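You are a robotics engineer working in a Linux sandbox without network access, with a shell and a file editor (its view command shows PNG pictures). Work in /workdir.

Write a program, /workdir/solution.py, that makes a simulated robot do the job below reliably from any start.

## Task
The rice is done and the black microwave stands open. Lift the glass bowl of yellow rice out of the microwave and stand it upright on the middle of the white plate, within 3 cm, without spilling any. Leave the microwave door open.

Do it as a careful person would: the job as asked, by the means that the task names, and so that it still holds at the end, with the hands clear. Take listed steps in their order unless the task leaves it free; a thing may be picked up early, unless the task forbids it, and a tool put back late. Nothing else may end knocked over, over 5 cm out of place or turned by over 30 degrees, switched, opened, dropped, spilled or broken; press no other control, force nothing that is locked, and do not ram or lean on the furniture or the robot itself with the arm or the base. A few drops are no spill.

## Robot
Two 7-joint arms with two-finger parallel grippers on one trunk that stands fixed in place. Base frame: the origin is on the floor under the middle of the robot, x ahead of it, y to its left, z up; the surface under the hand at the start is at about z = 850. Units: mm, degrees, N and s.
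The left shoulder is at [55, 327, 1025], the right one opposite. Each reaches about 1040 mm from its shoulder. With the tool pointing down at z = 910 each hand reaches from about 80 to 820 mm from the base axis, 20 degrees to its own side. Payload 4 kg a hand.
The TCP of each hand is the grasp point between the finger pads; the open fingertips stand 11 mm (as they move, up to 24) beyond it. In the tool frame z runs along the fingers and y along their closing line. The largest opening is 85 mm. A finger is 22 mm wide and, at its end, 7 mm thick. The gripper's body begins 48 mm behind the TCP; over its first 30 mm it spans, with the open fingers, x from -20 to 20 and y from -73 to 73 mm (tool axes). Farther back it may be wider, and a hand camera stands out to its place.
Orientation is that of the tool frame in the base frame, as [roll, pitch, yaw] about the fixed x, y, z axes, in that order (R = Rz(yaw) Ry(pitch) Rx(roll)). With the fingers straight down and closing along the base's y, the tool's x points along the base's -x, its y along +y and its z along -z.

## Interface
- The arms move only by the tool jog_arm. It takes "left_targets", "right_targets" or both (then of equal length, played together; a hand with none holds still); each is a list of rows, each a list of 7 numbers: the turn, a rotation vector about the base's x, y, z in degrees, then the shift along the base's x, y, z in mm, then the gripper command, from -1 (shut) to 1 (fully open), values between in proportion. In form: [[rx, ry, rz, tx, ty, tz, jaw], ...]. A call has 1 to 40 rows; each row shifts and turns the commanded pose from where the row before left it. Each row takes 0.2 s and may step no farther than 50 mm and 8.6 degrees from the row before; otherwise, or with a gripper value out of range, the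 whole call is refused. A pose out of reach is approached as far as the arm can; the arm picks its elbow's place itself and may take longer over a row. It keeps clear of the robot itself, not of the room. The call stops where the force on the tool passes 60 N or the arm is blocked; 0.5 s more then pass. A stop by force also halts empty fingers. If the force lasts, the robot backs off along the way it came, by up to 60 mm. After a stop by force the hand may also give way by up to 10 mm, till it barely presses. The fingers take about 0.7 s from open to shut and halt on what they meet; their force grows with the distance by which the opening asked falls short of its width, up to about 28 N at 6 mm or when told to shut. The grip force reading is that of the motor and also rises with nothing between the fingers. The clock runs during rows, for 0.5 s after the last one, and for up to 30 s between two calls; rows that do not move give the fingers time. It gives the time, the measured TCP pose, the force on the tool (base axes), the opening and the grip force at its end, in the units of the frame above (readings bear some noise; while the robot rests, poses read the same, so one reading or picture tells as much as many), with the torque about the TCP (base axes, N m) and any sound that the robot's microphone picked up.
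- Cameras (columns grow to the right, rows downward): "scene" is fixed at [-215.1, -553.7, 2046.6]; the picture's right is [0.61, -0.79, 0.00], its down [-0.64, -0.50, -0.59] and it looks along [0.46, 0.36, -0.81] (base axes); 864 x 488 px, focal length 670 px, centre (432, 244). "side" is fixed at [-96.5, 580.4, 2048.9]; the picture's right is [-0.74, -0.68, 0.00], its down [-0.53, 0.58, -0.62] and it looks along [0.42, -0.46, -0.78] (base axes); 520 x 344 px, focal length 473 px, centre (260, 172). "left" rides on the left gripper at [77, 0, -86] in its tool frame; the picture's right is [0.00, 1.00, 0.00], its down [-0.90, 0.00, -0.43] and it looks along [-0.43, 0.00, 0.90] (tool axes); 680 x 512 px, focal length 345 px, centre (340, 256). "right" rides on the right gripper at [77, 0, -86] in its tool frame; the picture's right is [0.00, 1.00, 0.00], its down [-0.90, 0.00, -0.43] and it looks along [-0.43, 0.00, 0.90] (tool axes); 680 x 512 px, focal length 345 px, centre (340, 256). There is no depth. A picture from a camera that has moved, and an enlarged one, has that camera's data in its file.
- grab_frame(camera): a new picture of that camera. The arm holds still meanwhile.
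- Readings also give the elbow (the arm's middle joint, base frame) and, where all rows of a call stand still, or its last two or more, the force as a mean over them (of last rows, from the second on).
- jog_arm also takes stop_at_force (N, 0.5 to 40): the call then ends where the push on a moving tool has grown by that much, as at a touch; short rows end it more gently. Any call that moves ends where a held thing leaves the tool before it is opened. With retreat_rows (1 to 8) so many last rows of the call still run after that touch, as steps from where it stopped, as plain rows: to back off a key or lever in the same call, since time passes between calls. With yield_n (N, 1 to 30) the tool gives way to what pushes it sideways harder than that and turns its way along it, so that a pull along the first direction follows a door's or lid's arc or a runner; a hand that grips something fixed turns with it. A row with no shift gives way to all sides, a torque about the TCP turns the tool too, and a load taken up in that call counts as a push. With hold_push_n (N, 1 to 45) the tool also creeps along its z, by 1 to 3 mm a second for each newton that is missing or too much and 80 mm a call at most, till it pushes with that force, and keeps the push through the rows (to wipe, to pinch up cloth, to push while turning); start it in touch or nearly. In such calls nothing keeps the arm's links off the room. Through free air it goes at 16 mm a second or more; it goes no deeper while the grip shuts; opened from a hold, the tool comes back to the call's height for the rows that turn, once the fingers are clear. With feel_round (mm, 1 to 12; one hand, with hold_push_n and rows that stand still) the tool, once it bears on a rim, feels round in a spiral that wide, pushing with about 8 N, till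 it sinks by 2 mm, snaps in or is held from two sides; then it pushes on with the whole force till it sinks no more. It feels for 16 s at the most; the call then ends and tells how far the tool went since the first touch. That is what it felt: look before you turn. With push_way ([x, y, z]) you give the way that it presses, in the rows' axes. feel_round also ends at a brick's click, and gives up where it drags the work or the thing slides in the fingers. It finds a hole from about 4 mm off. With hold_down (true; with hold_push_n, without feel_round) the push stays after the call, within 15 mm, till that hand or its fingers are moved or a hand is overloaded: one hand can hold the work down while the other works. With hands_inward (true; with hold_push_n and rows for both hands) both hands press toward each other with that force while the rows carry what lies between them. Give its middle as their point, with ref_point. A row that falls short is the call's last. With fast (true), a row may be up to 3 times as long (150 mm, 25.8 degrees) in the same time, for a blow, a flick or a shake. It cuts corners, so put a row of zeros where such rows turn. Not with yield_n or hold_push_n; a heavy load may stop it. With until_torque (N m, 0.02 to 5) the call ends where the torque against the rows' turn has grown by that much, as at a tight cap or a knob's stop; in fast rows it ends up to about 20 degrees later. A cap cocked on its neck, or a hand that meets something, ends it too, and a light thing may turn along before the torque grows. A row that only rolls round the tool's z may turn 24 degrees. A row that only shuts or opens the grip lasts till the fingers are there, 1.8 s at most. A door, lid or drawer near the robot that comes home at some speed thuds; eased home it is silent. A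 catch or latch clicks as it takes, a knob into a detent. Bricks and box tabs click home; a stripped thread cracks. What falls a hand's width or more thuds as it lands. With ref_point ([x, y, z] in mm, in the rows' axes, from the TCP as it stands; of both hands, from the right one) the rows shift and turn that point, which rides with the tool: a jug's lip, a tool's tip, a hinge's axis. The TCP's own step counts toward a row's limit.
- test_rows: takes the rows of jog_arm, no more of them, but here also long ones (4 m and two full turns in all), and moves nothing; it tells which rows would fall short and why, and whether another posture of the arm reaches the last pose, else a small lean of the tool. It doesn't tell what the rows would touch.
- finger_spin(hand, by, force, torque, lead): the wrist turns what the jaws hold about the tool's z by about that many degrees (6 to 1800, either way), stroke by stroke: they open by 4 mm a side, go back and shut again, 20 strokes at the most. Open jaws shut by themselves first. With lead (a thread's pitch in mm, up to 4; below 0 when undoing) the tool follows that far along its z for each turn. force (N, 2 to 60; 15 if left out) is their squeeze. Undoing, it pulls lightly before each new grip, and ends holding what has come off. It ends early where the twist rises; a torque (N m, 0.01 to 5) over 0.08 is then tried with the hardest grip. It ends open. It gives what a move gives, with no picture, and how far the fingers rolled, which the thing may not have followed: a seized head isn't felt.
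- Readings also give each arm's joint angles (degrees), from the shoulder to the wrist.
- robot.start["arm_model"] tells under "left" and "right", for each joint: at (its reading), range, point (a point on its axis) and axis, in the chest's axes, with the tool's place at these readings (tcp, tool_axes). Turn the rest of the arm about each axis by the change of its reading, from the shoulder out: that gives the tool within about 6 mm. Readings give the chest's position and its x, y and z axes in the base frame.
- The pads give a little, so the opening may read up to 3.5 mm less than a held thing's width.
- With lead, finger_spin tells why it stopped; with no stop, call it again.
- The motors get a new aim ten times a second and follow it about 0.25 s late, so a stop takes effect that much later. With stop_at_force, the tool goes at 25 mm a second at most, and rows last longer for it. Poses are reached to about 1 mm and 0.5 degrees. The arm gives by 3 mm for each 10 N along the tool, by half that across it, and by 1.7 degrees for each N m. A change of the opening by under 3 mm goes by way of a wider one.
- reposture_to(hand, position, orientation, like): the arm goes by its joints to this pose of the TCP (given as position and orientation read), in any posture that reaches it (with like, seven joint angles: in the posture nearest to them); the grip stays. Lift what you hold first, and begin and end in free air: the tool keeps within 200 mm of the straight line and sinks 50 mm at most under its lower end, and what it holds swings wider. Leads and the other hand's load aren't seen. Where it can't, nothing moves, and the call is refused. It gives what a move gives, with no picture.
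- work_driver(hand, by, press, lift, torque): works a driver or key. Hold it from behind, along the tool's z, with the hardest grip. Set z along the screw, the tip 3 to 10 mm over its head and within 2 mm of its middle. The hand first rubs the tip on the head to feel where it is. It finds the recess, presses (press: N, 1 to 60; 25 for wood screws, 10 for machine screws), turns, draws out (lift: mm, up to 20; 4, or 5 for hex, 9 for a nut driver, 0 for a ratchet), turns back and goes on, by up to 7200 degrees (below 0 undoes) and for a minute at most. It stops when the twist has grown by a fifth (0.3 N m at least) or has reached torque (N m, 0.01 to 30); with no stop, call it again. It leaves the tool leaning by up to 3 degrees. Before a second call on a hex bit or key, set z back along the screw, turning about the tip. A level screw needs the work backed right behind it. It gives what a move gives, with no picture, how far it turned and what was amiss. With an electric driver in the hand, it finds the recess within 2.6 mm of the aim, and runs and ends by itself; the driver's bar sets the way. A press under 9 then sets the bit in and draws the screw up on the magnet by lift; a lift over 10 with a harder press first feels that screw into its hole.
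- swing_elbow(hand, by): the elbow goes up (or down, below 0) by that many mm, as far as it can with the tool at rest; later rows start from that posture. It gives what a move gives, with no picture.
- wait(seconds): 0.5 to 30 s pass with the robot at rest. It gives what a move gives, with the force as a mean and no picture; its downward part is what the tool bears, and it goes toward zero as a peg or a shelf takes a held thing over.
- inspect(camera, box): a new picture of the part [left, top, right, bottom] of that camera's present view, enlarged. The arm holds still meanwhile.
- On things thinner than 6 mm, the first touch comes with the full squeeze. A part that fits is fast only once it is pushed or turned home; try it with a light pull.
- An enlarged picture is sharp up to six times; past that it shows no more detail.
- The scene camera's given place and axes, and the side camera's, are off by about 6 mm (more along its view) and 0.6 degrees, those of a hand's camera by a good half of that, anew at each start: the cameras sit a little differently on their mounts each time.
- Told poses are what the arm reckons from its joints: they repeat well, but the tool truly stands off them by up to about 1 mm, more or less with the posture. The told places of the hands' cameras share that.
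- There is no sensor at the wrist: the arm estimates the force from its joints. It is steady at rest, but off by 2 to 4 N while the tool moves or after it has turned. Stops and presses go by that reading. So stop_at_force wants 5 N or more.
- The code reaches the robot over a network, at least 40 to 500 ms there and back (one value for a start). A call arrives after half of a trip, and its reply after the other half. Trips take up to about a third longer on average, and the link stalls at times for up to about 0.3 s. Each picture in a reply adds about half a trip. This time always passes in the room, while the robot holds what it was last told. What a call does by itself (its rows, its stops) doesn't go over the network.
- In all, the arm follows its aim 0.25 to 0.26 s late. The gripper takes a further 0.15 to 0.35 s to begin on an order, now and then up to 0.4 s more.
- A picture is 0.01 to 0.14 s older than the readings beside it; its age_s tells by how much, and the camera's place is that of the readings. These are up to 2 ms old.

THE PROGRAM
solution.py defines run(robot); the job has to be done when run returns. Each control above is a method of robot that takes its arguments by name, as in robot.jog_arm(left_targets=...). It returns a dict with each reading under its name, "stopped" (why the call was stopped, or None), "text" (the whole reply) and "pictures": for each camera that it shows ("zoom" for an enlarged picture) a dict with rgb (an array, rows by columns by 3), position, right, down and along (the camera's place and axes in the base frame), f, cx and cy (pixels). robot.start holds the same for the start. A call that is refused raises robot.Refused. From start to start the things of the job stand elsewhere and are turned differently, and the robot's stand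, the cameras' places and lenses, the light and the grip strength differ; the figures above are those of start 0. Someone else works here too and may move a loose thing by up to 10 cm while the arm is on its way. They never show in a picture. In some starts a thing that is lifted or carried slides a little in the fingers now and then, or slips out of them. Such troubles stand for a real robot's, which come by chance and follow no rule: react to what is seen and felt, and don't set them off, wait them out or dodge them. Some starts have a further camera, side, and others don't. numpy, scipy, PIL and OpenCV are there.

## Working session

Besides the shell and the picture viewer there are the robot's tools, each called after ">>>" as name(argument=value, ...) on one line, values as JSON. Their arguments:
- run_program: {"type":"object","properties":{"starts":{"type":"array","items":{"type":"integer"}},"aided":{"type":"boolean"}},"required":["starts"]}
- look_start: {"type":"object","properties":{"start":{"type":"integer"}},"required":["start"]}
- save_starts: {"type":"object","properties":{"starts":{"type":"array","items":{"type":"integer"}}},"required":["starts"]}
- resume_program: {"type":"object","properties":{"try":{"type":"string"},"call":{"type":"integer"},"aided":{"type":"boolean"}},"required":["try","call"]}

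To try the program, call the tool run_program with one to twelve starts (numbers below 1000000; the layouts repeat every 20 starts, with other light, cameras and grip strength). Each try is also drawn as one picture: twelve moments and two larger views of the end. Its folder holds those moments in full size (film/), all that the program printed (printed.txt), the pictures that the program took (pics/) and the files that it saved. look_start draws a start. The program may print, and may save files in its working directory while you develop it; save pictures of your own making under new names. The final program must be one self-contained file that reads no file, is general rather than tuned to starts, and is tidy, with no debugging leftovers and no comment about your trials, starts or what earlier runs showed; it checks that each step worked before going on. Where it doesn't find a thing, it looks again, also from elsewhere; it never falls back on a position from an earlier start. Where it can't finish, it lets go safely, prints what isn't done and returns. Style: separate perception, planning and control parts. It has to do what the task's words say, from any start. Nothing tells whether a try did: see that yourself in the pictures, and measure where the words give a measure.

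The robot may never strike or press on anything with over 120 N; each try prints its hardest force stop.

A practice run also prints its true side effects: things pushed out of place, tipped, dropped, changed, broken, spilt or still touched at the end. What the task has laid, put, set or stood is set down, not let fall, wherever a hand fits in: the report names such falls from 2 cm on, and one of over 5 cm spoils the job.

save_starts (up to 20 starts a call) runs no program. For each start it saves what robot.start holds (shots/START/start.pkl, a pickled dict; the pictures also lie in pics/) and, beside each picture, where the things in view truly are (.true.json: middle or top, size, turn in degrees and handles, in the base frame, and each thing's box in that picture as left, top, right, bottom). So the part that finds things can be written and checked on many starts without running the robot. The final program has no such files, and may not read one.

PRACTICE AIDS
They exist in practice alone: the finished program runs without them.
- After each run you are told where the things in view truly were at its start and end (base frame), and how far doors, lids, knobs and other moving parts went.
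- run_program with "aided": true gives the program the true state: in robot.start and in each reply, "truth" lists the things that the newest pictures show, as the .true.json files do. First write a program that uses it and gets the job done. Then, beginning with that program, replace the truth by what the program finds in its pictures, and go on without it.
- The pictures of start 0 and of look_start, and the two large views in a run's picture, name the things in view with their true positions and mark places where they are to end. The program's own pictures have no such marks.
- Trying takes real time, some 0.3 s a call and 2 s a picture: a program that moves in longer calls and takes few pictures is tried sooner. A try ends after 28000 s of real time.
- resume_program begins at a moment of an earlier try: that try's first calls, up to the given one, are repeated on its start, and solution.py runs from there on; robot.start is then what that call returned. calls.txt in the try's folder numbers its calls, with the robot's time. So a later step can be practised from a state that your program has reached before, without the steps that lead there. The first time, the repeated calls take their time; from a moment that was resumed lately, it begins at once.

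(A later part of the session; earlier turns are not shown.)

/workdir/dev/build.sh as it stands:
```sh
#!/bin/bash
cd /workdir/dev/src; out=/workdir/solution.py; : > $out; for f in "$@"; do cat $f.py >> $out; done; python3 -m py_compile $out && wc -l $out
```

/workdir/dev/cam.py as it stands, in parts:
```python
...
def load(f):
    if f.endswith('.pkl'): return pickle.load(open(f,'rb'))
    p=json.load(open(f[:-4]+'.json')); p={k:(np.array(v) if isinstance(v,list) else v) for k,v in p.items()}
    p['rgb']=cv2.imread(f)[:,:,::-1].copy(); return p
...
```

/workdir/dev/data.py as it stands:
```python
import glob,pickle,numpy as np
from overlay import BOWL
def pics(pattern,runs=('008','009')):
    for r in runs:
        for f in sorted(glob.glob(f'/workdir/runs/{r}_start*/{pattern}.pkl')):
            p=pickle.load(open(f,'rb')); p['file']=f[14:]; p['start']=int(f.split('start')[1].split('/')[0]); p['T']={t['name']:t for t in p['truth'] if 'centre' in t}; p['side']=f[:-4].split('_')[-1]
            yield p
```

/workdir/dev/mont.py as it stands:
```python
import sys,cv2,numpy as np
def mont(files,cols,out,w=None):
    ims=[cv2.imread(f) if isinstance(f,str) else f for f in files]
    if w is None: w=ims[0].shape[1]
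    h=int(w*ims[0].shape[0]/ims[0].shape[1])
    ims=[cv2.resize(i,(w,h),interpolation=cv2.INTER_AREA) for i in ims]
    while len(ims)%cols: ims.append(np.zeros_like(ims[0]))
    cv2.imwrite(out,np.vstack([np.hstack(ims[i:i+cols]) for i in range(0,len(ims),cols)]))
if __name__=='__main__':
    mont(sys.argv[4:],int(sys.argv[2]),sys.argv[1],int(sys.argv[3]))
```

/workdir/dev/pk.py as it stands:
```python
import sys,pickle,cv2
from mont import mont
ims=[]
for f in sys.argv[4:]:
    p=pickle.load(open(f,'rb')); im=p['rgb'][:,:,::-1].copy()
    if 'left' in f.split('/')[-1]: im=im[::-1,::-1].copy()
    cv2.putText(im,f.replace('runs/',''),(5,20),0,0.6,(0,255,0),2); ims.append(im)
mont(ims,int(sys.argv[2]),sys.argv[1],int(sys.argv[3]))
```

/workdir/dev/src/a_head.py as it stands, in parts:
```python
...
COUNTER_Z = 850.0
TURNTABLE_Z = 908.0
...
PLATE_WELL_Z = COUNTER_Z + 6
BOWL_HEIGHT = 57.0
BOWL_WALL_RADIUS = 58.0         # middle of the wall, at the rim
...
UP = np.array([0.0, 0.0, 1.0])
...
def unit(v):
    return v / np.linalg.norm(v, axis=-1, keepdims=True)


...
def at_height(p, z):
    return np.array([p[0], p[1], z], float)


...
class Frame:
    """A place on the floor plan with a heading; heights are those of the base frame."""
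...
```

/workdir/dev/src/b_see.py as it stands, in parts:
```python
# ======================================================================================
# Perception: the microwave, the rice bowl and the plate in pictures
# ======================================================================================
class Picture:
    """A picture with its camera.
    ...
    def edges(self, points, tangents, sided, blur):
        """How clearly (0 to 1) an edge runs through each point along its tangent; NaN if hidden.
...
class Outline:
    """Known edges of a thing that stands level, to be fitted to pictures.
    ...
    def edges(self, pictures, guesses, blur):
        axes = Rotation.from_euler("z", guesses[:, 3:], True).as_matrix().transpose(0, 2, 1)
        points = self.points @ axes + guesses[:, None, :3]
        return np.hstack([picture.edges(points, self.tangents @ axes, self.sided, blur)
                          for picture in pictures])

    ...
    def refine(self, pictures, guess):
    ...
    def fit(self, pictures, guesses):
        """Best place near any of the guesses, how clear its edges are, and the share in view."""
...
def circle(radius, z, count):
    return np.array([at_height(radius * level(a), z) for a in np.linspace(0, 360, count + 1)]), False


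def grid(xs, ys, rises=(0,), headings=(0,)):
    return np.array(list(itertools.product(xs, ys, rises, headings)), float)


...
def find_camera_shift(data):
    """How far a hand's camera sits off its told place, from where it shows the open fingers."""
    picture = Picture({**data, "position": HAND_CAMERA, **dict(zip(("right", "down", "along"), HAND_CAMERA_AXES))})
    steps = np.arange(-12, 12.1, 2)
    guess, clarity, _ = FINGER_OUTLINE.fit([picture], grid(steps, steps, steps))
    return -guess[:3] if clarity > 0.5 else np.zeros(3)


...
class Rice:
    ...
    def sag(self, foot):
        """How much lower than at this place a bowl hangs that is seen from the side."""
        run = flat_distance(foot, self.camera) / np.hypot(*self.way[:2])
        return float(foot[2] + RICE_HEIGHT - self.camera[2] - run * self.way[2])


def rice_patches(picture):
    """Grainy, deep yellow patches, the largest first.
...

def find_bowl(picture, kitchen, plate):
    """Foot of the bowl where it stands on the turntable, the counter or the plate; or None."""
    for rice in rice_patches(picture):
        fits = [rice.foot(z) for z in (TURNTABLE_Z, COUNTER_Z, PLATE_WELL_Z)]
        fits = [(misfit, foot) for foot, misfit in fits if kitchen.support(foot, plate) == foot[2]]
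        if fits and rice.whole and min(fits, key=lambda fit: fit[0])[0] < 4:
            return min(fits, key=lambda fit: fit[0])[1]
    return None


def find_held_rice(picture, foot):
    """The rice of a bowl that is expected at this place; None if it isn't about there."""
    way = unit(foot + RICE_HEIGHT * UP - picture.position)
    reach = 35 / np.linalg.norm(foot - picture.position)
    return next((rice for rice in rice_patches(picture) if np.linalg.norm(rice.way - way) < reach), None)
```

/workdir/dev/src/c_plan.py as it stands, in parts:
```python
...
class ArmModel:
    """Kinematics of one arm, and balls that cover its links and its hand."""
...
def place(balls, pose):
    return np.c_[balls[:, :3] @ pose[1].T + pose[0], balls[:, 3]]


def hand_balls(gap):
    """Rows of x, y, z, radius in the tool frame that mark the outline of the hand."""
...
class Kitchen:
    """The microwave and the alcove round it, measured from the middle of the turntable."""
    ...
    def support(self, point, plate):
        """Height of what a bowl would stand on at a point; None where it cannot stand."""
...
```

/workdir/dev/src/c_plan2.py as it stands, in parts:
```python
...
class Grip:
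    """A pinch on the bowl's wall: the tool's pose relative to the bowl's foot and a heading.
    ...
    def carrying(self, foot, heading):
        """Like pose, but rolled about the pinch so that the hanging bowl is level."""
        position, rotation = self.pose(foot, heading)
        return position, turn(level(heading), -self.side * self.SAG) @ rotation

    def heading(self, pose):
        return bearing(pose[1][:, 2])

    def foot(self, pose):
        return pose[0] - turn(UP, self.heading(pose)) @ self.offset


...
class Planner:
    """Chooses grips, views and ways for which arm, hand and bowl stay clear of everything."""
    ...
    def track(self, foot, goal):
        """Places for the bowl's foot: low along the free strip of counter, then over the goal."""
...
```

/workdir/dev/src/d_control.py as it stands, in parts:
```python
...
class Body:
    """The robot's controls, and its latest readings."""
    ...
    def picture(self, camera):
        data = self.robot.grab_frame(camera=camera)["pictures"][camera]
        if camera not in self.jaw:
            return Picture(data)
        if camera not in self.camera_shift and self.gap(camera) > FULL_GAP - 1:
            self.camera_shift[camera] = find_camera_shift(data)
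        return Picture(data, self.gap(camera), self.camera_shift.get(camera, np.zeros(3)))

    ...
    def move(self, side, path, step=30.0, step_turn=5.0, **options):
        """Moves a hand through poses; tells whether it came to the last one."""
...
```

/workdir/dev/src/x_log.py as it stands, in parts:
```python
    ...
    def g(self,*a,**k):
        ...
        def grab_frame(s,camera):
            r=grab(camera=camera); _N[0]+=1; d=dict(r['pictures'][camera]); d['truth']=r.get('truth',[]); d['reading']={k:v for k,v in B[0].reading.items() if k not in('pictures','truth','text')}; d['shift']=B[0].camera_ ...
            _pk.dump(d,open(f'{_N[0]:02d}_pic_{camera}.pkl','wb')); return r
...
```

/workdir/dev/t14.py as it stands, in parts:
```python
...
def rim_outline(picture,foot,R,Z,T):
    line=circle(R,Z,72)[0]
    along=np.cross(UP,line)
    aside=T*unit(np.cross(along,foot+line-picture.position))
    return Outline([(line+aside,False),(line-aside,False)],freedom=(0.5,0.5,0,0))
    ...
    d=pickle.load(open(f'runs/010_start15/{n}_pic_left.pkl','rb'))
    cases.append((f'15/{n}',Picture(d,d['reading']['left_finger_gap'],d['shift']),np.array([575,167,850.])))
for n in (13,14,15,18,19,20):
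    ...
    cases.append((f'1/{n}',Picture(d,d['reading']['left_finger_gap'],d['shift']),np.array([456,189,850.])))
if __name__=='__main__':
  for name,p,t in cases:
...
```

```bash
cd /workdir; cat > dev/t15.py <<'E'
import sys; sys.path.insert(0,'dev')
from t14 import *
from multiprocessing import Pool
shift={}
for d in pics('*_ready_*'):
    if d['side']!='scene': shift[d['start'],d['side']]=find_camera_shift(d)
C=[]
for pat in ('*_app0_left','*_app1_left','*_entry_left','*_away_left','*_away_right','*_ready_left'):
    for d in pics(pat):
        if 'rice bowl' not in d['T']: continue
        t=np.array(d['T']['rice bowl']['centre'])-28.5*UP
        gap=d.get('reading',{}).get(d['side']+'_finger_gap', 85 if ('right' in pat or 'ready' in pat) else 37)
        C.append((pat,d['start'],Picture(d,gap,shift[d['start'],d['side']]),t))
def score(a):
    out=[]
    for pat,s,p,t in C:
        if pat in('*_away_left','*_away_right','*_app1_left'):
            o=rim_outline(p,t,*a); g=o.refine([p],np.r_[t,0]); out.append(np.nanmean(o.edges([p],g[None],1.2)))
    for n,p,t in cases:
        o=rim_outline(p,t,*a); g=o.refine([p],np.r_[t,0]); out.append(np.nanmean(o.edges([p],g[None],1.2)))
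    return a,np.mean(out)
if __name__=='__main__':
    print(len(C), list(pics('*_app0_left'))[0].keys())
    with Pool(8) as P:
        r=P.map(score,list(itertools.product((58,59,60,61),(54,55,56),(1.5,2,2.5))))
    for a,s in sorted(r,key=lambda x:-x[1])[:8]: print(a,round(s,3))
E
nproc; time python3 dev/t15.py
```

```text
2
0 dict_keys(['position', 'right', 'down', 'along', 'f', 'cx', 'cy', 'age_s', 'rgb', 'truth', 'reading', 'file', 'start', 'T', 'side'])
(58, 56, 2) 0.502
(59, 54, 2) 0.501
(59, 55, 2) 0.5
(58, 55, 2) 0.499
(60, 54, 2) 0.498
(60, 54, 1.5) 0.494
(59, 55, 1.5) 0.49
(59, 54, 1.5) 0.487
real	0m7.497s
user	0m7.368s
sys	0m2.824s
```

```bash
cd /workdir; python3 -c "
import pickle
d=pickle.load(open('runs/009_start4/07_app0_left.pkl','rb')); print(d['truth']); print(d['reading'].keys())"
```

```text
[{'name': 'glass rice bowl', 'centre': [739.0, 343.0, 937.0], 'size': [120.0, 120.0, 56.0], 'yaw': -90.0, 'tilt': 0, 'foot_top_z': [908.0, 965.0]}, {'name': 'side plate', 'top': [375.0, -341.0, 856.0], 'size': [117.0, 117.0], 'yaw': 2.0}, {'name': 'microwave 1 min button', 'centre': [545.0, 102.0, 994.0], 'handles': [[543.0, 102.0, 994.0]], 'moves': 'slides', 'axis': [1.0, 0.0, 0.0], 'now': -0.0, 'shut_open': [0.0, 1.0]}, {'name': 'microwave low power button', 'centre': [545.0, 109.0, 1043.0], 'handles': [[543.0, 109.0, 1043.0]], 'moves': 'slides', 'axis': [1.0, 0.0, 0.0], 'now': -0.0, 'shut_open': [0.0, 1.0]}, {'name': 'microwave stop button', 'centre': [545.0, 102.0, 961.0], 'handles': [[543.0, 102.0, 961.0]], 'moves': 'slides', 'axis': [1.0, 0.0, 0.0], 'now': -0.0, 'shut_open': [0.0, 1.0]}, {'name': 'microwave medium power button', 'centre': [545.0, 81.0, 1043.0], 'handles': [[543.0, 81.0, 1043.0]], 'moves': 'slides', 'axis': [1.0, 0.0, 0.0], 'now': -0.0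, 'shut_open': [0.0, 1.0]}, {'name': 'microwave 10 s button', 'centre': [545.0, 60.0, 994.0], 'handles': [[543.0, 60.0, 994.0]], 'moves': 'slides', 'axis': [1.0, 0.0, 0.0], 'now': -0.0, 'shut_open': [0.0, 1.0]}, {'name': 'microwave start button', 'centre': [545.0, 60.0, 961.0], 'handles': [[543.0, 60.0, 961.0]], 'moves': 'slides', 'axis': [1.0, 0.0, 0.0], 'now': -0.0, 'shut_open': [0.0, 1.0]}, {'name': 'side plate', 'centre': [375.0, -341.0, 860.0], 'size': [200.0, 197.0, 20.0], 'yaw': 2.0, 'tilt': 0, 'foot_top_z': [850.0, 870.0]}, {'name': 'microwave high power button', 'centre': [545.0, 53.0, 1043.0], 'handles': [[543.0, 53.0, 1043.0]], 'moves': 'slides', 'axis': [1.0, 0.0, 0.0], 'now': -0.0, 'shut_open': [0.0, 1.0]}, {'name': 'mug', 'centre': [551.0, -437.0, 899.0], 'size': [116.0, 78.0, 95.0], 'yaw': -90.0, 'tilt': 0, 'foot_top_z': [851.0, 947.0], 'handles': [[551.0, -491.0, 907.0]]}, {'name': 'microwave', 'centre': [731.0, 294.0, 990.0], 'size': [517.0, 374.0, 280.0], 'yaw': -90.0, 'tilt': 0, 'foot_top_z': [850.0, 1130.0]}, {'name': 'glass turntable', 'centre': [739.0, 343.0, 910.0], 'size': [288.0, 288.0, 18.0], 'yaw': -90.0, 'tilt': 0, 'foot_top_z': [901.0, 919.0]}, {'name': 'turntable carrier', 'centre': [739.0, 343.0, 899.0], 'moves': 'turns', 'axis': [0.0, 0.0, 1.0], 'pivot': [739.0, 343.0, 893.0], 'now': -0.0, 'shut_open': [0.0, 90.0]}, {'name': 'microwave door', 'centre': [363.0, 568.0, 997.0], 'handles': [[208.0, 581.0, 1122.0]], 'moves': 'turns', 'axis': [0.0, 0.0, -1.0], 'pivot': [566.0, 545.0, 1000.0], 'now': 95.0, 'shut_open': [0.0, 100.0]}]
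dict_keys(['stopped', 't', 'left_position', 'left_orientation', 'left_ft_force', 'left_ft_torque', 'left_finger_gap', 'left_grip_force', 'left_joint angles', 'left_elbow', 'right_position', 'right_orientation', 'right_ft_force', 'right_ft_torque', 'right_finger_gap', 'right_grip_force', 'right_joint angles', 'right_elbow', "left joints allow a turn about the tool's z of", 'chest position', 'chest axes'])
```

```bash
cd /workdir; sed -i "s/'rice bowl'/'glass rice bowl'/g" dev/t15.py; cat >> dev/t15.py <<'E'
    for a in [r[0] for r in sorted(r,key=lambda x:-x[1])[:2]]:
        print(a)
        for pat in ('*_app0_left','*_app1_left','*_entry_left','*_away_left','*_away_right','*_ready_left'):
            E=[];E0=[]
            for pt,s,p,t in C:
                if pt!=pat: continue
                rs=rice_patches(p)
                if not rs: continue
                f=rs[0].foot(round(t[2]))[0]; g,c,sh=fit(p,f,*a); w=unit(at_height(t-p.position,0)); l=np.cross(UP,w)
                E.append(((g-t)@w,(g-t)@l,c)); E0.append(((f-t)@w,(f-t)@l))
            E=np.array(E);E0=np.array(E0)
            print(pat,len(E),'rim mean',E.mean(0).round(1),'sd',E.std(0).round(1),'max',np.abs(E).max(0).round(1),'minc',E[:,2].min().round(2),'| rice',E0.mean(0).round(1),E0.std(0).round(1),np.abs(E0).max(0).round(1))
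E
sed -i 's/Pool(8)/Pool(2)/' dev/t15.py; time python3 dev/t15.py
```

```text
82 dict_keys(['position', 'right', 'down', 'along', 'f', 'cx', 'cy', 'age_s', 'rgb', 'truth', 'reading', 'file', 'start', 'T', 'side'])
(58, 55, 2) 0.5
(59, 54, 2) 0.493
(60, 54, 2) 0.488
(60, 54, 1.5) 0.487
(58, 56, 2) 0.486
(59, 55, 1.5) 0.486
(59, 54, 1.5) 0.485
(59, 55, 2) 0.485
(58, 55, 2)
*_app0_left 14 rim mean [-8.7 -0.9  0.4] sd [14.3  2.1  0. ] max [36.3  6.1  0.5] minc 0.29 | rice [-2.1 -1.3] [7.  0.8] [18.9  2.5]
*_app1_left 14 rim mean [8.1 3.1 0.4] sd [10.3  1.7  0. ] max [25.8  6.3  0.4] minc 0.31 | rice [-0.3 -1.1] [2.6 0.7] [7.1 2.4]
*_entry_left 14 rim mean [-7.5 -4.5  0.4] sd [8.7 4.1 0. ] max [17.9 11.   0.5] minc 0.31 | rice [-0.9 -1.3] [1.  0.8] [2.6 2.3]
*_away_left 13 rim mean [-1.4  0.5  0.5] sd [3.3 1.9 0. ] max [6.3 4.6 0.6] minc 0.42 | rice [ 1.8 -1.2] [1. 1.] [4.3 2.7]
*_away_right 13 rim mean [ 0.4 -0.4  0.6] sd [1.8 1.6 0. ] max [4.8 3.9 0.7] minc 0.53 | rice [ 0.2 -0.7] [3.7 1.6] [6.6 3.5]
*_ready_left 14 rim mean [-173.8   34.6    0.4] sd [2.402e+02 4.480e+01 2.000e-01] max [505.8  97.4   0.6] minc 0.22 | rice [-183.    27.3] [258.2  36.9] [532.3  80.7]
(59, 54, 2)
*_app0_left 14 rim mean [-11.7  -2.2   0.4] sd [15.6  2.2  0. ] max [41.   6.2  0.4] minc 0.3 | rice [-2.1 -1.3] [7.  0.8] [18.9  2.5]
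*_app1_left 14 rim mean [-5.5 -2.6  0.3] sd [7.2 8.8 0. ] max [19.6 33.6  0.4] minc 0.28 | rice [-0.3 -1.1] [2.6 0.7] [7.1 2.4]
*_entry_left 14 rim mean [-9.7 -6.6  0.3] sd [8.4 4.9 0. ] max [22.7 14.1  0.4] minc 0.29 | rice [-0.9 -1.3] [1.  0.8] [2.6 2.3]
*_away_left 13 rim mean [2.5 0.7 0.5] sd [3.3 1.8 0. ] max [10.2  4.7  0.6] minc 0.42 | rice [ 1.8 -1.2] [1. 1.] [4.3 2.7]
*_away_right 13 rim mean [ 1.8 -0.4  0.6] sd [1.5 1.1 0. ] max [5.3 2.2 0.7] minc 0.55 | rice [ 0.2 -0.7] [3.7 1.6] [6.6 3.5]
*_ready_left 14 rim mean [-171.7   34.5    0.4] sd [2.421e+02 4.500e+01 2.000e-01] max [504.5  98.1   0.6] minc 0.22 | rice [-183.    27.3] [258.2  36.9] [532.3  80.7]
real	0m28.322s
user	0m28.552s
sys	0m5.815s
```

```bash
cd /workdir; python3 - <<'E'
p='dev/src/b_see.py'; s=open(p).read()
a=s.index('def find_bowl('); b=s.index('def find_held_rice')
s=s[:a]+'''def find_rim(picture, near):
    """Foot of the bowl from both edges of its rolled rim, seen from above; None if unclear."""
    line = circle(BOWL_WALL_RADIUS + 0.5, BOWL_HEIGHT - 2, 72)[0]
    aside = 2 * unit(np.cross(np.cross(UP, line), near + line - picture.position))
    outline = Outline([(line + aside, False), (line - aside, False)], freedom=(0.5, 0.5, 0, 0))
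    steps = np.arange(-36, 37, 2.0)
    guess, clarity, share = outline.fit([picture], grid(near[0] + steps, near[1] + steps, near[2:]))
    return guess[:3] if clarity > 0.38 and share > 0.6 else None


def find_bowl(picture, kitchen, plate):
    """Foot of the bowl where it stands on the turntable, the counter or the plate; or None.

    From the side the rice tells the place. From above the rim may cut across the rice, and
    is itself the better mark.
    """
    for rice in rice_patches(picture):
        fits = [rice.foot(z) for z in (TURNTABLE_Z, COUNTER_Z, PLATE_WELL_Z)]
        fits = [(foot, misfit) for foot, misfit in fits if kitchen.support(foot, plate) == foot[2]]
        foot, misfit = min(fits, key=lambda fit: fit[1], default=(None, np.inf))
        by_rim = find_rim(picture, foot) if rice.way[2] < -0.4 and misfit < 10 else None
        if by_rim is not None:
            return by_rim
        if rice.whole and misfit < 4:
            return foot
    return None


'''+s[b:]
open(p,'w').write(s)
E
cat > dev/t16.py <<'E'
import sys,pickle,glob,numpy as np,cv2
exec(''.join(open(f'dev/src/{n}.py').read() for n in 'a_head b_see c_plan c_plan2'.split()))
for run,fr,pl,rng in (('010_start15',(788.5,193),(560,-372,856),range(12,47)),('010_start1',(691,294),(295,-320,856),range(12,21))):
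  K=Kitchen(Frame(*fr))
  for n in rng:
    g=glob.glob(f'runs/{run}/{n}_pic_left.pkl')
    if not g: continue
    d=pickle.load(open(g[0],'rb')); p=Picture(d,d['reading']['left_finger_gap'],d['shift'])
    f=find_bowl(p,K,np.array(pl)); print(n,None if f is None else f.round(1)[:2],round(rice_patches(p)[0].way[2],2),end='; ')
E
python3 dev/t16.py; dev/build.sh a_head b_see c_plan c_plan2 d_control e_job x_log
```

```text
12 [577.6 174.5] -0.38; 13 [577. 166.] -0.58; 14 [571.6 167.2] -0.61; 16 [571.5 167.3] -0.64; 17 [576.4 165.7] -0.6; 18 None -0.58; 20 [576.  165.6] -0.62; 21 [576.6 167.1] -0.61; 22 [577.1 165.4] -0.59; 24 [570.7 167.2] -0.62; 25 [575.7 166.1] -0.61; 26 [577.  165.6] -0.58; 28 [571.  167.4] -0.62; 29 [576.2 165.8] -0.62; 30 [576.6 166.8] -0.58; 32 [576.7 166. ] -0.62; 33 [576.7 166.2] -0.62; 34 [577.6 165.5] -0.58; 36 [571.2 166.9] -0.62; 37 [571.1 165.8] -0.62; 38 [577.1 165.3] -0.58; 40 [571.5 166. ] -0.62; 41 [576.2 166.5] -0.62; 42 [576.3 167.3] -0.58; 44 [573.  166.2] -0.62; 45 [572.4 166.3] -0.61; 46 [577.1 165.4] -0.58; 13 [461.7 190. ] -0.37; 14 [458.6 190.8] -0.56; 15 [458.3 190.8] -0.58; 17 [458.8 190.8] -0.6; 18 [458.6 190.7] -0.59; 19 [458.4 190.7] -0.58; 20 [457.5 190.8] -0.59; 1162 /workdir/solution.py
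```

```bash
cd /workdir; cat > dev/t17.py <<'E'
import sys; sys.path.insert(0,'dev')
from t15 import *
for pat in ('*_app0_left','*_app1_left','*_entry_left','*_away_left','*_away_right'):
    print(pat,[round(rice_patches(p)[0].way[2],2) for pt,s,p,t in C if pt==pat])
d=pickle.load(open('runs/010_start15/18_pic_left.pkl','rb')); p=Picture(d,d['reading']['left_finger_gap'],d['shift'])
for r in rice_patches(p): print(r.area,r.foot(850),r.whole, fit(p,r.foot(850)[0],58.5,55,2))
E
python3 dev/t17.py
```

```text
*_app0_left [np.float64(-0.08), np.float64(-0.09), np.float64(-0.07), np.float64(-0.06), np.float64(-0.07), np.float64(-0.07), np.float64(-0.07), np.float64(-0.08), np.float64(-0.06), np.float64(-0.07), np.float64(-0.08), np.float64(-0.08), np.float64(-0.07), np.float64(-0.08)]
*_app1_left [np.float64(-0.12), np.float64(-0.13), np.float64(-0.11), np.float64(-0.1), np.float64(-0.1), np.float64(-0.11), np.float64(-0.11), np.float64(-0.12), np.float64(-0.09), np.float64(-0.11), np.float64(-0.12), np.float64(-0.11), np.float64(-0.11), np.float64(-0.13)]
*_entry_left [np.float64(-0.2), np.float64(-0.22), np.float64(-0.18), np.float64(-0.14), np.float64(-0.17), np.float64(-0.19), np.float64(-0.17), np.float64(-0.18), np.float64(-0.16), np.float64(-0.19), np.float64(-0.17), np.float64(-0.19), np.float64(-0.18), np.float64(-0.21)]
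*_away_left [np.float64(-0.44), np.float64(-0.45), np.float64(-0.41), np.float64(-0.39), np.float64(-0.42), np.float64(-0.41), np.float64(-0.42), np.float64(-0.4), np.float64(-0.41), np.float64(-0.4), np.float64(-0.42), np.float64(-0.41), np.float64(-0.42)]
*_away_right [np.float64(-0.89), np.float64(-0.89), np.float64(-0.88), np.float64(-0.89), np.float64(-0.76), np.float64(-0.77), np.float64(-0.77), np.float64(-0.88), np.float64(-0.88), np.float64(-0.87), np.float64(-0.77), np.float64(-0.88), np.float64(-0.78)]
4114 (array([589.93953629, 148.3305824 , 850.        ]), 6.345902589076921) True (array([570.18953629, 167.8305824 , 850.        ]), 0.4170117269925138, 1.0)
694 (array([666.59548845, 134.77864463, 850.        ]), 10.908035593402738) True (array([648.59548845, 104.02864463, 850.        ]), 0.3056060215349982, 1.0)
```

>>> run_program(starts=[15])

```text
start 15: the program ran to its end; ended at 199 s after 118 calls; force stops 0; side effects: none; picture: runs/011_start15/film.png
truly, at the start (base frame, mm): glass rice bowl middle [789.0, 193.0, 937.0], turned -90.0 degrees; side plate top [561.0, -372.0, 857.0], turned -92.0 degrees; microwave low power button middle [595.0, -41.0, 1043.0], slid to -0.0 (shut 0.0, open 1.0); microwave medium power button middle [595.0, -69.0, 1043.0], slid to -0.0 (shut 0.0, open 1.0); microwave high power button middle [595.0, -97.0, 1043.0], slid to -0.0 (shut 0.0, open 1.0); microwave 1 min button middle [595.0, -48.0, 994.0], slid to -0.0 (shut 0.0, open 1.0); microwave 10 s button middle [595.0, -90.0, 994.0], slid to -0.0 (shut 0.0, open 1.0); microwave stop button middle [595.0, -48.0, 961.0], slid to -0.0 (shut 0.0, open 1.0); microwave door middle [413.0, 418.0, 997.0], turned to 95.0 degrees (shut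 0.0, open 100.0); microwave start button middle [595.0, -90.0, 961.0], slid to -0.0 (shut 0.0, open 1.0)
truly, at the end (base frame, mm): glass rice bowl middle [557.0, -381.0, 885.0], turned -78.0 degrees; side plate top [561.0, -380.0, 857.0], turned -90.0 degrees; side plate middle [561.0, -380.0, 861.0], turned -90.0 degrees; microwave high power button middle [595.0, -97.0, 1043.0], slid to -0.0 (shut 0.0, open 1.0); mug middle [599.0, -588.0, 899.0], turned -90.0 degrees; microwave 10 s button middle [595.0, -90.0, 994.0], slid to -0.0 (shut 0.0, open 1.0); microwave start button middle [595.0, -90.0, 961.0], slid to -0.0 (shut 0.0, open 1.0); microwave medium power button middle [595.0, -69.0, 1043.0], slid to -0.0 (shut 0.0, open 1.0); microwave 1 min button middle [595.0, -48.0, 994.0], slid to -0.0 (shut 0.0, open 1.0); microwave stop button middle [595.0, -48.0, 961.0], slid to -0.0 (shut 0.0, open 1.0); microwave low power button middle [595.0, -41.0, 1043.0], slid to -0.0 (shut 0.0, open 1.0); counter mat middle [775.0, -445.0, 851.0], its own corners [[575.0, -144.0, 851.0], [577.0, -739.0, 851.0], [979.0, -742.0, 851.0], [977.0, -146.0, 851.0]], 100% lying open
truly, parts that move: microwave low power button slides from 0 (shut) to 1 (open) mm: -0 at the start, -0 to -0 on the way, -0 at the end; microwave medium power button slides from 0 (shut) to 1 (open) mm: -0 at the start, -0 to -0 on the way, -0 at the end; microwave high power button slides from 0 (shut) to 1 (open) mm: -0 at the start, -0 to -0 on the way, -0 at the end; microwave 1 min button slides from 0 (shut) to 1 (open) mm: -0 at the start, -0 to -0 on the way, -0 at the end; microwave 10 s button slides from 0 (shut) to 1 (open) mm: -0 at the start, -0 to -0 on the way, -0 at the end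; microwave stop button slides from 0 (shut) to 1 (open) mm: -0 at the start, -0 to -0 on the way, -0 at the end; microwave door turns from 0 (shut) to 100 (open) degrees: 95 at the start, 95 to 95 on the way, 95 at the end; microwave start button slides from 0 (shut) to 1 (open) mm: -0 at the start, -0 to -0 on the way, -0 at the end
Done: the bowl stands on the plate, 5 mm from its middle.
```

```bash
cd /workdir; cut -c1-170 runs/011_start15/log.txt
```

```text
28.0 #0 get_ready -> None
30.6 #2 survey_microwave -> None [789.0, 193.5, 0.0] 0.0 ['[-1.1, 2.5, 2.5]']
39.9 #4 search_plate -> None [560.5, -373.0, 856.0]
43.4 #5 watch_plate -> True [560.5, -373.0, 856.0]
43.4 #6 see_bowl -> [787.9, 192.5, 908.0]
47.6 #7 see_bowl -> [784.5, 190.8, 908.0]
50.8 #8 see_bowl -> [787.8, 191.3, 908.0]
56.0 #9 see_bowl -> [787.7, 190.7, 908.0]
64.4 #9 pick_up -> True foot [787.7, 190.7, 908.0] h20 dip28.5 side1 sw0 gap 6.8
65.8 #10 holds_firmly -> True sag 0.0 gap 6.5/6.8
70.7 #11 holds_firmly -> True sag 0.0 gap 6.5/6.8
70.7 #12 watch_plate -> True [561.0, -372.5, 856.0]
74.7 #13 holds_firmly -> True sag 0.0 gap 6.5/6.8
74.7 #14 watch_plate -> True [560.5, -372.5, 856.0]
78.8 #15 holds_firmly -> True sag 0.0 gap 6.5/6.8
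78.8 #16 watch_plate -> True [561.0, -373.0, 856.0]
82.7 #17 holds_firmly -> False sag 2.9 gap 5.0/6.8
87.9 #17 move -> False left {'stop_at_force': 6} [496.7, -149.7, 912.9] stopped in row 10 (left hand): the force on the tool changed by as much as was asked; the 
94.9 #17 let_go -> [505.1, -208.0, 850.0]
94.9 #18 watch_plate -> True [560.5, -373.0, 856.0]
94.9 #19 see_bowl -> [508.5, -208.8, 850.0]
99.8 #20 see_bowl -> [510.2, -208.2, 850.0]
102.2 #21 see_bowl -> [510.1, -207.9, 850.0]
106.6 #22 see_bowl -> [511.6, -250.8, 850.0]
109.2 #22 pick_up -> False
109.2 #23 watch_plate -> True [561.0, -373.0, 856.0]
109.2 #24 see_bowl -> [510.3, -208.3, 850.0]
112.4 #25 see_bowl -> [509.7, -208.1, 850.0]
114.7 #26 see_bowl -> [510.0, -207.7, 850.0]
119.2 #27 see_bowl -> [515.5, -251.3, 850.0]
122.1 #27 pick_up -> False
122.1 #28 watch_plate -> True [560.5, -372.5, 856.0]
122.1 #29 see_bowl -> [509.9, -208.0, 850.0]
125.2 #30 see_bowl -> [510.1, -208.0, 850.0]
127.6 #31 see_bowl -> None
129.7 #31 pick_up -> False
129.7 #32 watch_plate -> True [561.0, -373.0, 856.0]
129.7 #33 see_bowl -> [510.3, -208.3, 850.0]
132.8 #34 see_bowl -> [510.0, -208.6, 850.0]
135.2 #35 see_bowl -> [510.0, -207.3, 850.0]
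139.6 #36 see_bowl -> [515.6, -251.5, 850.0]
142.3 #36 pick_up -> False
142.3 #37 watch_plate -> True [561.0, -372.5, 856.0]
142.3 #38 see_bowl -> [511.5, -207.5, 850.0]
145.2 #39 see_bowl -> [511.5, -208.3, 850.0]
147.6 #40 see_bowl -> [510.2, -207.9, 850.0]
151.8 #41 see_bowl -> [514.8, -248.9, 850.0]
154.6 #41 pick_up -> False
154.6 #42 watch_plate -> True [561.0, -372.5, 856.0]
154.6 #43 see_bowl -> [511.8, -207.1, 850.0]
157.6 #44 see_bowl -> [511.5, -207.8, 850.0]
159.9 #45 see_bowl -> [510.2, -207.3, 850.0]
164.3 #46 see_bowl -> [511.3, -208.0, 850.0]
172.4 #46 pick_up -> True foot [511.3, -208.0, 850.0] h-50 dip45 side1 sw0 gap 7.2
173.9 #47 holds_firmly -> True sag 0.0 gap 6.8/7.2
173.9 #48 watch_plate -> True [561.0, -372.5, 856.0]
178.6 #49 holds_firmly -> True sag 0.0 gap 6.5/7.2
178.6 #50 watch_plate -> True [561.5, -380.0, 856.0]
182.6 #51 holds_firmly -> True sag 0.0 gap 6.5/7.2
182.6 #52 watch_plate -> True [561.0, -380.5, 856.0]
186.0 #53 centre_over_plate -> None
190.3 #53 move -> False left {'stop_at_force': 6} [553.4, -322.4, 916.2] stopped in row 8 (left hand): the force on the tool changed by as much as was asked; the c
197.5 #53 let_go -> [546.9, -379.4, 856.0]
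197.5 #54 watch_plate -> True [561.0, -380.0, 856.0]
197.5 #55 see_bowl -> [556.5, -382.5, 856.0]
```

```bash
cd /workdir; R=runs/011_start15; python3 dev/pk.py /tmp/m.png 3 560 $R/22_pic_left.pkl $R/31_pic_left.pkl $R/47_pic_left.pkl $R/48_pic_right.pkl $R/49_pic_left.pkl $R/50_pic_right.pkl; python3 dev/t13.py $R/{22,27,31,36,41,46}_pic_left.pkl > /tmp/o.txt; cp /tmp/m.png /tmp/m2.png;  python3 dev/pk.py /tmp/m.png 3 560 $R/22_pic_left.pkl $R/31_pic_left.pkl $R/47_pic_left.pkl $R/48_pic_right.pkl $R/49_pic_left.pkl $R/50_pic_right.pkl; cat /tmp/o.txt
```

```text
runs/011_start15/22_pic_left.pkl [(8888, [522.0, -219.0, 850.0], 5.1), (2955, [532.0, -253.0, 850.0], 2.4)]
runs/011_start15/27_pic_left.pkl [(6882, [542.0, -240.0, 850.0], 9.8), (2992, [532.0, -253.0, 850.0], 2.5)]
runs/011_start15/31_pic_left.pkl [(4332, [530.0, -228.0, 850.0], 5.6), (932, [557.0, -288.0, 850.0], 6.6)]
runs/011_start15/36_pic_left.pkl [(8873, [522.0, -219.0, 850.0], 5.2), (2849, [533.0, -253.0, 850.0], 2.4)]
runs/011_start15/41_pic_left.pkl [(8841, [523.0, -220.0, 850.0], 5.2), (2915, [533.0, -253.0, 850.0], 2.4)]
runs/011_start15/46_pic_left.pkl [(9521, [515.0, -212.0, 850.0], 3.4), (3163, [527.0, -246.0, 850.0], 1.3)]
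```

View /tmp/m.png

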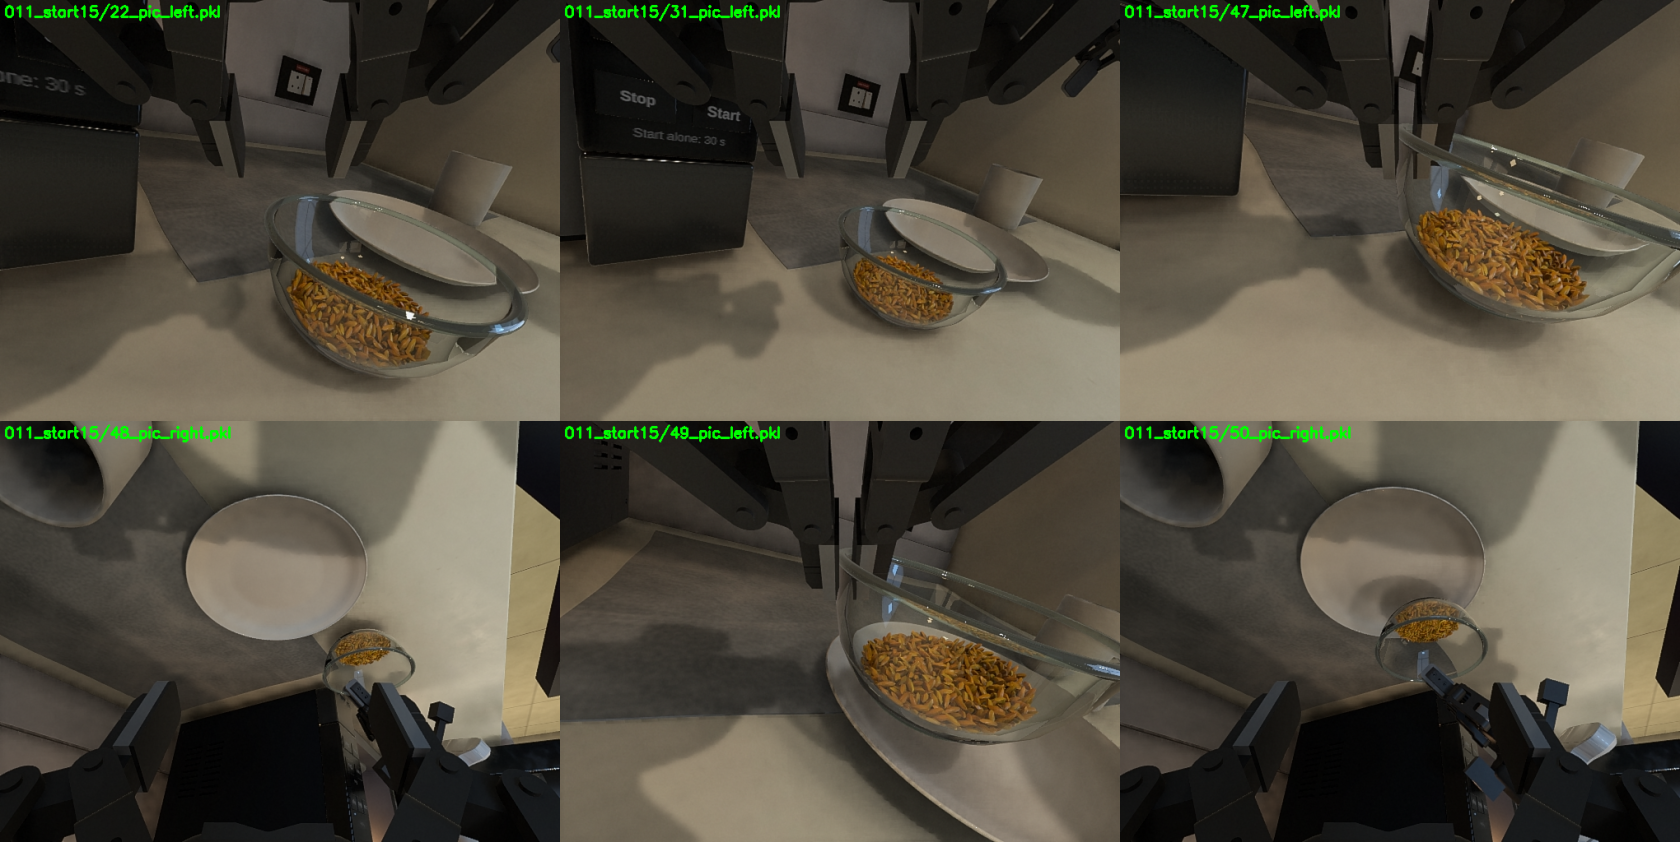

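```bash
cd /workdir; cat > dev/t18.py <<'E'
import sys,pickle,glob,numpy as np,cv2
exec(''.join(open(f'dev/src/{n}.py').read() for n in 'a_head b_see c_plan c_plan2'.split()))
g=Grip(45,25,1)
for n in (47,49,51):
    d=pickle.load(open(f'runs/011_start15/{n}_pic_left.pkl','rb')); r=d['reading']
    pose=(np.array(r['left_position']),Rotation.from_euler('xyz',r['left_orientation'],True).as_matrix())
    p=Picture(d,r['left_finger_gap'],d['shift']); f=g.foot(pose); rice=find_held_rice(p,f)
    print(n,pose[0],f.round(1),round(g.heading(pose)),r['left_ft_force'],round(rice.sag(f),1),rice.misfit(f).round(1),rice.whole,'cam',place(hand_balls(7),pose)[:,2].min().round())
K=Kitchen(Frame(789,193.5)); P=Planner({},K)
print(P.track(np.array([511.3,-208,862]),np.array([561,-372.5,856])).round())
for n in (22,27,31,36,46):
    d=pickle.load(open(f'runs/011_start15/{n}_pic_left.pkl','rb')); p=Picture(d,d['reading']['left_finger_gap'],d['shift'])
    for rice in rice_patches(p):
        f,m=rice.foot(850); print(n,f.round(),round(m,1),K.support(f,np.array([561,-372.5,856])),find_rim(p,f))
E
python3 dev/t18.py
```

```text
47 [ 543.  -158.2  916.9] [ 508.8 -205.   860.6] -53 [-1.3, -0.4, -1.0] -0.9 [-0.6 -0.2 -1.2] True cam 891.0
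49 [ 562.1 -262.7  941.9] [ 539.8 -316.2  885.6] -40 [-1.1, 1.1, -2.2] -2.6 [ 0.2 -0.6 -2.2] True cam 915.0
51 [ 563.3 -314.4  943.1] [ 556.7 -372.   886.8] -24 [-1.5, 0.6, -1.7] -1.7 [ 0.4 -0.4 -2.5] True cam 917.0
[[ 511. -208.  862.]
 [ 520. -235.  886.]
 [ 528. -263.  886.]
 [ 536. -290.  886.]
 [ 544. -318.  886.]
 [ 553. -345.  886.]
 [ 561. -372.  886.]]
22 [ 522. -219.  850.] 5.1 850.0 [ 511.57752955 -250.75615086  850.        ]
22 [ 532. -253.  850.] 2.4 850.0 None
27 [ 542. -240.  850.] 9.8 850.0 None
27 [ 532. -253.  850.] 2.5 850.0 [ 515.48047868 -251.33771553  850.        ]
31 [ 530. -228.  850.] 5.6 850.0 None
31 [ 557. -288.  850.] 6.6 856.0 None
36 [ 522. -219.  850.] 5.2 850.0 [ 515.60222617 -251.4730138   850.        ]
36 [ 533. -253.  850.] 2.4 850.0 None
46 [ 515. -212.  850.] 3.4 850.0 [ 511.29559524 -208.04973049  850.        ]
46 [ 527. -246.  850.] 1.3 850.0 [ 515.60132405 -253.9714193   850.        ]
```

```bash
cd /workdir; tail -22 runs/011_start15/calls.txt; cat > dev/src/x_probe.py <<'E'
def run(robot):
    b=Body(robot); b.jaw['left']=-1.0
    r=robot.grab_frame(camera='left'); b.reading=robot.wait(seconds=0.5)
    models={s:ArmModel(robot.start,s) for s in('left','right')} if 'arm_model' in robot.start else None
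    def show(tag):
        r=robot.grab_frame(camera='left'); T=[t for t in r['truth'] if t['name'] in('glass rice bowl','side plate') and 'centre' in t]
        print(tag,b.reading['t'],b.pose('left')[0],b.gap(),b.reading['left_ft_force'],[(t['centre'],t['tilt']) for t in T], b.reading['left_joint angles'])
    show('start')
    g=Grip(45,25,1); pose=b.pose('left'); h=g.heading(pose)
    K=Kitchen(Frame(789,193.5)); P=Planner({},K)
    feet=P.track(g.foot(pose),np.array([561,-372.5,856]))
    for f,hh in zip(feet[1:5],np.linspace(h,-40,5)[1:]):
        b.move('left',[g.carrying(f,hh)],20,3); show('step')
E
dev/build.sh a_head b_see c_plan c_plan2 d_control x_probe
```

```text
97 164.7 s grab_frame
98 168.0 s jog_arm
99 170.2 s jog_arm
100 172.4 s jog_arm
101 173.9 s jog_arm
102 174.4 s grab_frame
103 175.1 s grab_frame
104 178.6 s jog_arm
105 179.1 s grab_frame
106 180.0 s grab_frame
107 182.6 s jog_arm
108 183.1 s grab_frame
109 183.7 s grab_frame
110 184.4 s grab_frame
111 186.0 s jog_arm
112 187.7 s jog_arm
113 190.3 s jog_arm
114 192.7 s jog_arm
115 195.7 s jog_arm
116 197.5 s jog_arm
117 198.0 s grab_frame
118 198.6 s grab_frame
926 /workdir/solution.py
```

>>> resume_program(try="011_start15", call=103, aided=true)

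```text
start 15: the program ran to its end; ended at 187 s after 11 calls; force stops 0; side effects: rice bowl is still touched; picture: runs/012_start15/film.png
truly, at the start (base frame, mm): glass rice bowl middle [789.0, 193.0, 937.0], turned -90.0 degrees; side plate top [561.0, -372.0, 857.0], turned -92.0 degrees; microwave low power button middle [595.0, -41.0, 1043.0], slid to -0.0 (shut 0.0, open 1.0); microwave medium power button middle [595.0, -69.0, 1043.0], slid to -0.0 (shut 0.0, open 1.0); microwave high power button middle [595.0, -97.0, 1043.0], slid to -0.0 (shut 0.0, open 1.0); microwave 1 min button middle [595.0, -48.0, 994.0], slid to -0.0 (shut 0.0, open 1.0); microwave 10 s button middle [595.0, -90.0, 994.0], slid to -0.0 (shut 0.0, open 1.0); microwave stop button middle [595.0, -48.0, 961.0], slid to -0.0 (shut 0.0, open 1.0); microwave door middle [413.0, 418.0, 997.0], turned to 95.0 degrees (shut 0.0, open 100.0); microwave start button middle [595.0, -90.0, 961.0], slid to -0.0 (shut 0.0, open 1.0)
truly, at the end (base frame, mm): glass rice bowl middle [549.0, -320.0, 907.0], turned -98.0 degrees; side plate top [561.0, -372.0, 857.0], turned -92.0 degrees; side plate middle [561.0, -372.0, 861.0], turned -92.0 degrees; microwave start button middle [595.0, -90.0, 961.0], slid to -0.0 (shut 0.0, open 1.0); microwave high power button middle [595.0, -97.0, 1043.0], slid to -0.0 (shut 0.0, open 1.0); microwave stop button middle [595.0, -48.0, 961.0], slid to -0.0 (shut 0.0, open 1.0); microwave medium power button middle [595.0, -69.0, 1043.0], slid to -0.0 (shut 0.0, open 1.0); microwave 1 min button middle [595.0, -48.0, 994.0], slid to -0.0 (shut 0.0, open 1.0); mug middle [599.0, -588.0, 899.0], turned -90.0 degrees; microwave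 low power button middle [595.0, -41.0, 1043.0], slid to -0.0 (shut 0.0, open 1.0); counter mat middle [775.0, -445.0, 851.0], its own corners [[575.0, -144.0, 851.0], [577.0, -739.0, 851.0], [979.0, -742.0, 851.0], [977.0, -146.0, 851.0]], 100% lying open; microwave middle [781.0, 144.0, 990.0], turned -90.0 degrees
truly, parts that move: microwave low power button slides from 0 (shut) to 1 (open) mm: -0 at the start, -0 to -0 on the way, -0 at the end; microwave medium power button slides from 0 (shut) to 1 (open) mm: -0 at the start, -0 to -0 on the way, -0 at the end; microwave high power button slides from 0 (shut) to 1 (open) mm: -0 at the start, -0 to -0 on the way, -0 at the end; microwave 1 min button slides from 0 (shut) to 1 (open) mm: -0 at the start, -0 to -0 on the way, -0 at the end; microwave 10 s button slides from 0 (shut) to 1 (open) mm: -0 at the start, -0 to -0 on the way, -0 at the end; microwave stop button slides from 0 (shut) to 1 (open) mm: -0 at the start, -0 to -0 on the way, -0 at the end; microwave door turns from 0 (shut) to 100 (open) degrees: 95 at the start, 95 to 95 on the way, 95 at the end; microwave start button slides from 0 (shut) to 1 (open) mm: -0 at the start, -0 to -0 on the way, -0 at the end
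start 177.4 [ 542.9 -158.1  917.4] 6.8 [-0.5, -0.5, -1.9] [([515.0, -208.0, 888.0], 0), ([561.0, -372.0, 861.0], 1)] [24.9, 39.9, -25.6, 98.3, 90.5, 5.5, 83.5]
step 179.6 [ 549.1 -183.7  941.5] 13.7 [0.3, 0.4, -1.0] [([521.0, -238.0, 906.0], 1), ([561.0, -372.0, 861.0], 1)] [18.9, 43.8, -40.3, 91.8, 72.9, 16.8, 105.3]
step 181.6 [ 554.  -211.5  943. ] 6.1 [-1.1, -0.5, -0.6] [([530.0, -267.0, 908.0], 1), ([561.0, -372.0, 861.0], 1)] [25.6, 44.4, -35.5, 87.9, 74.9, 18.5, 98.3]
step 183.8 [ 560.6 -236.8  941.8] 6.1 [-1.3, 0.9, -2.5] [([540.0, -293.0, 907.0], 1), ([561.0, -372.0, 861.0], 1)] [30.1, 46.6, -34.3, 82.5, 73.5, 23.2, 96.2]
step 185.8 [ 565.9 -263.3  942.4] 6.1 [-1.2, 0.1, -1.5] [([549.0, -320.0, 907.0], 1), ([561.0, -372.0, 861.0], 1)] [34.4, 49.2, -33.7, 76.1, 71.8, 28.4, 95.6]
```

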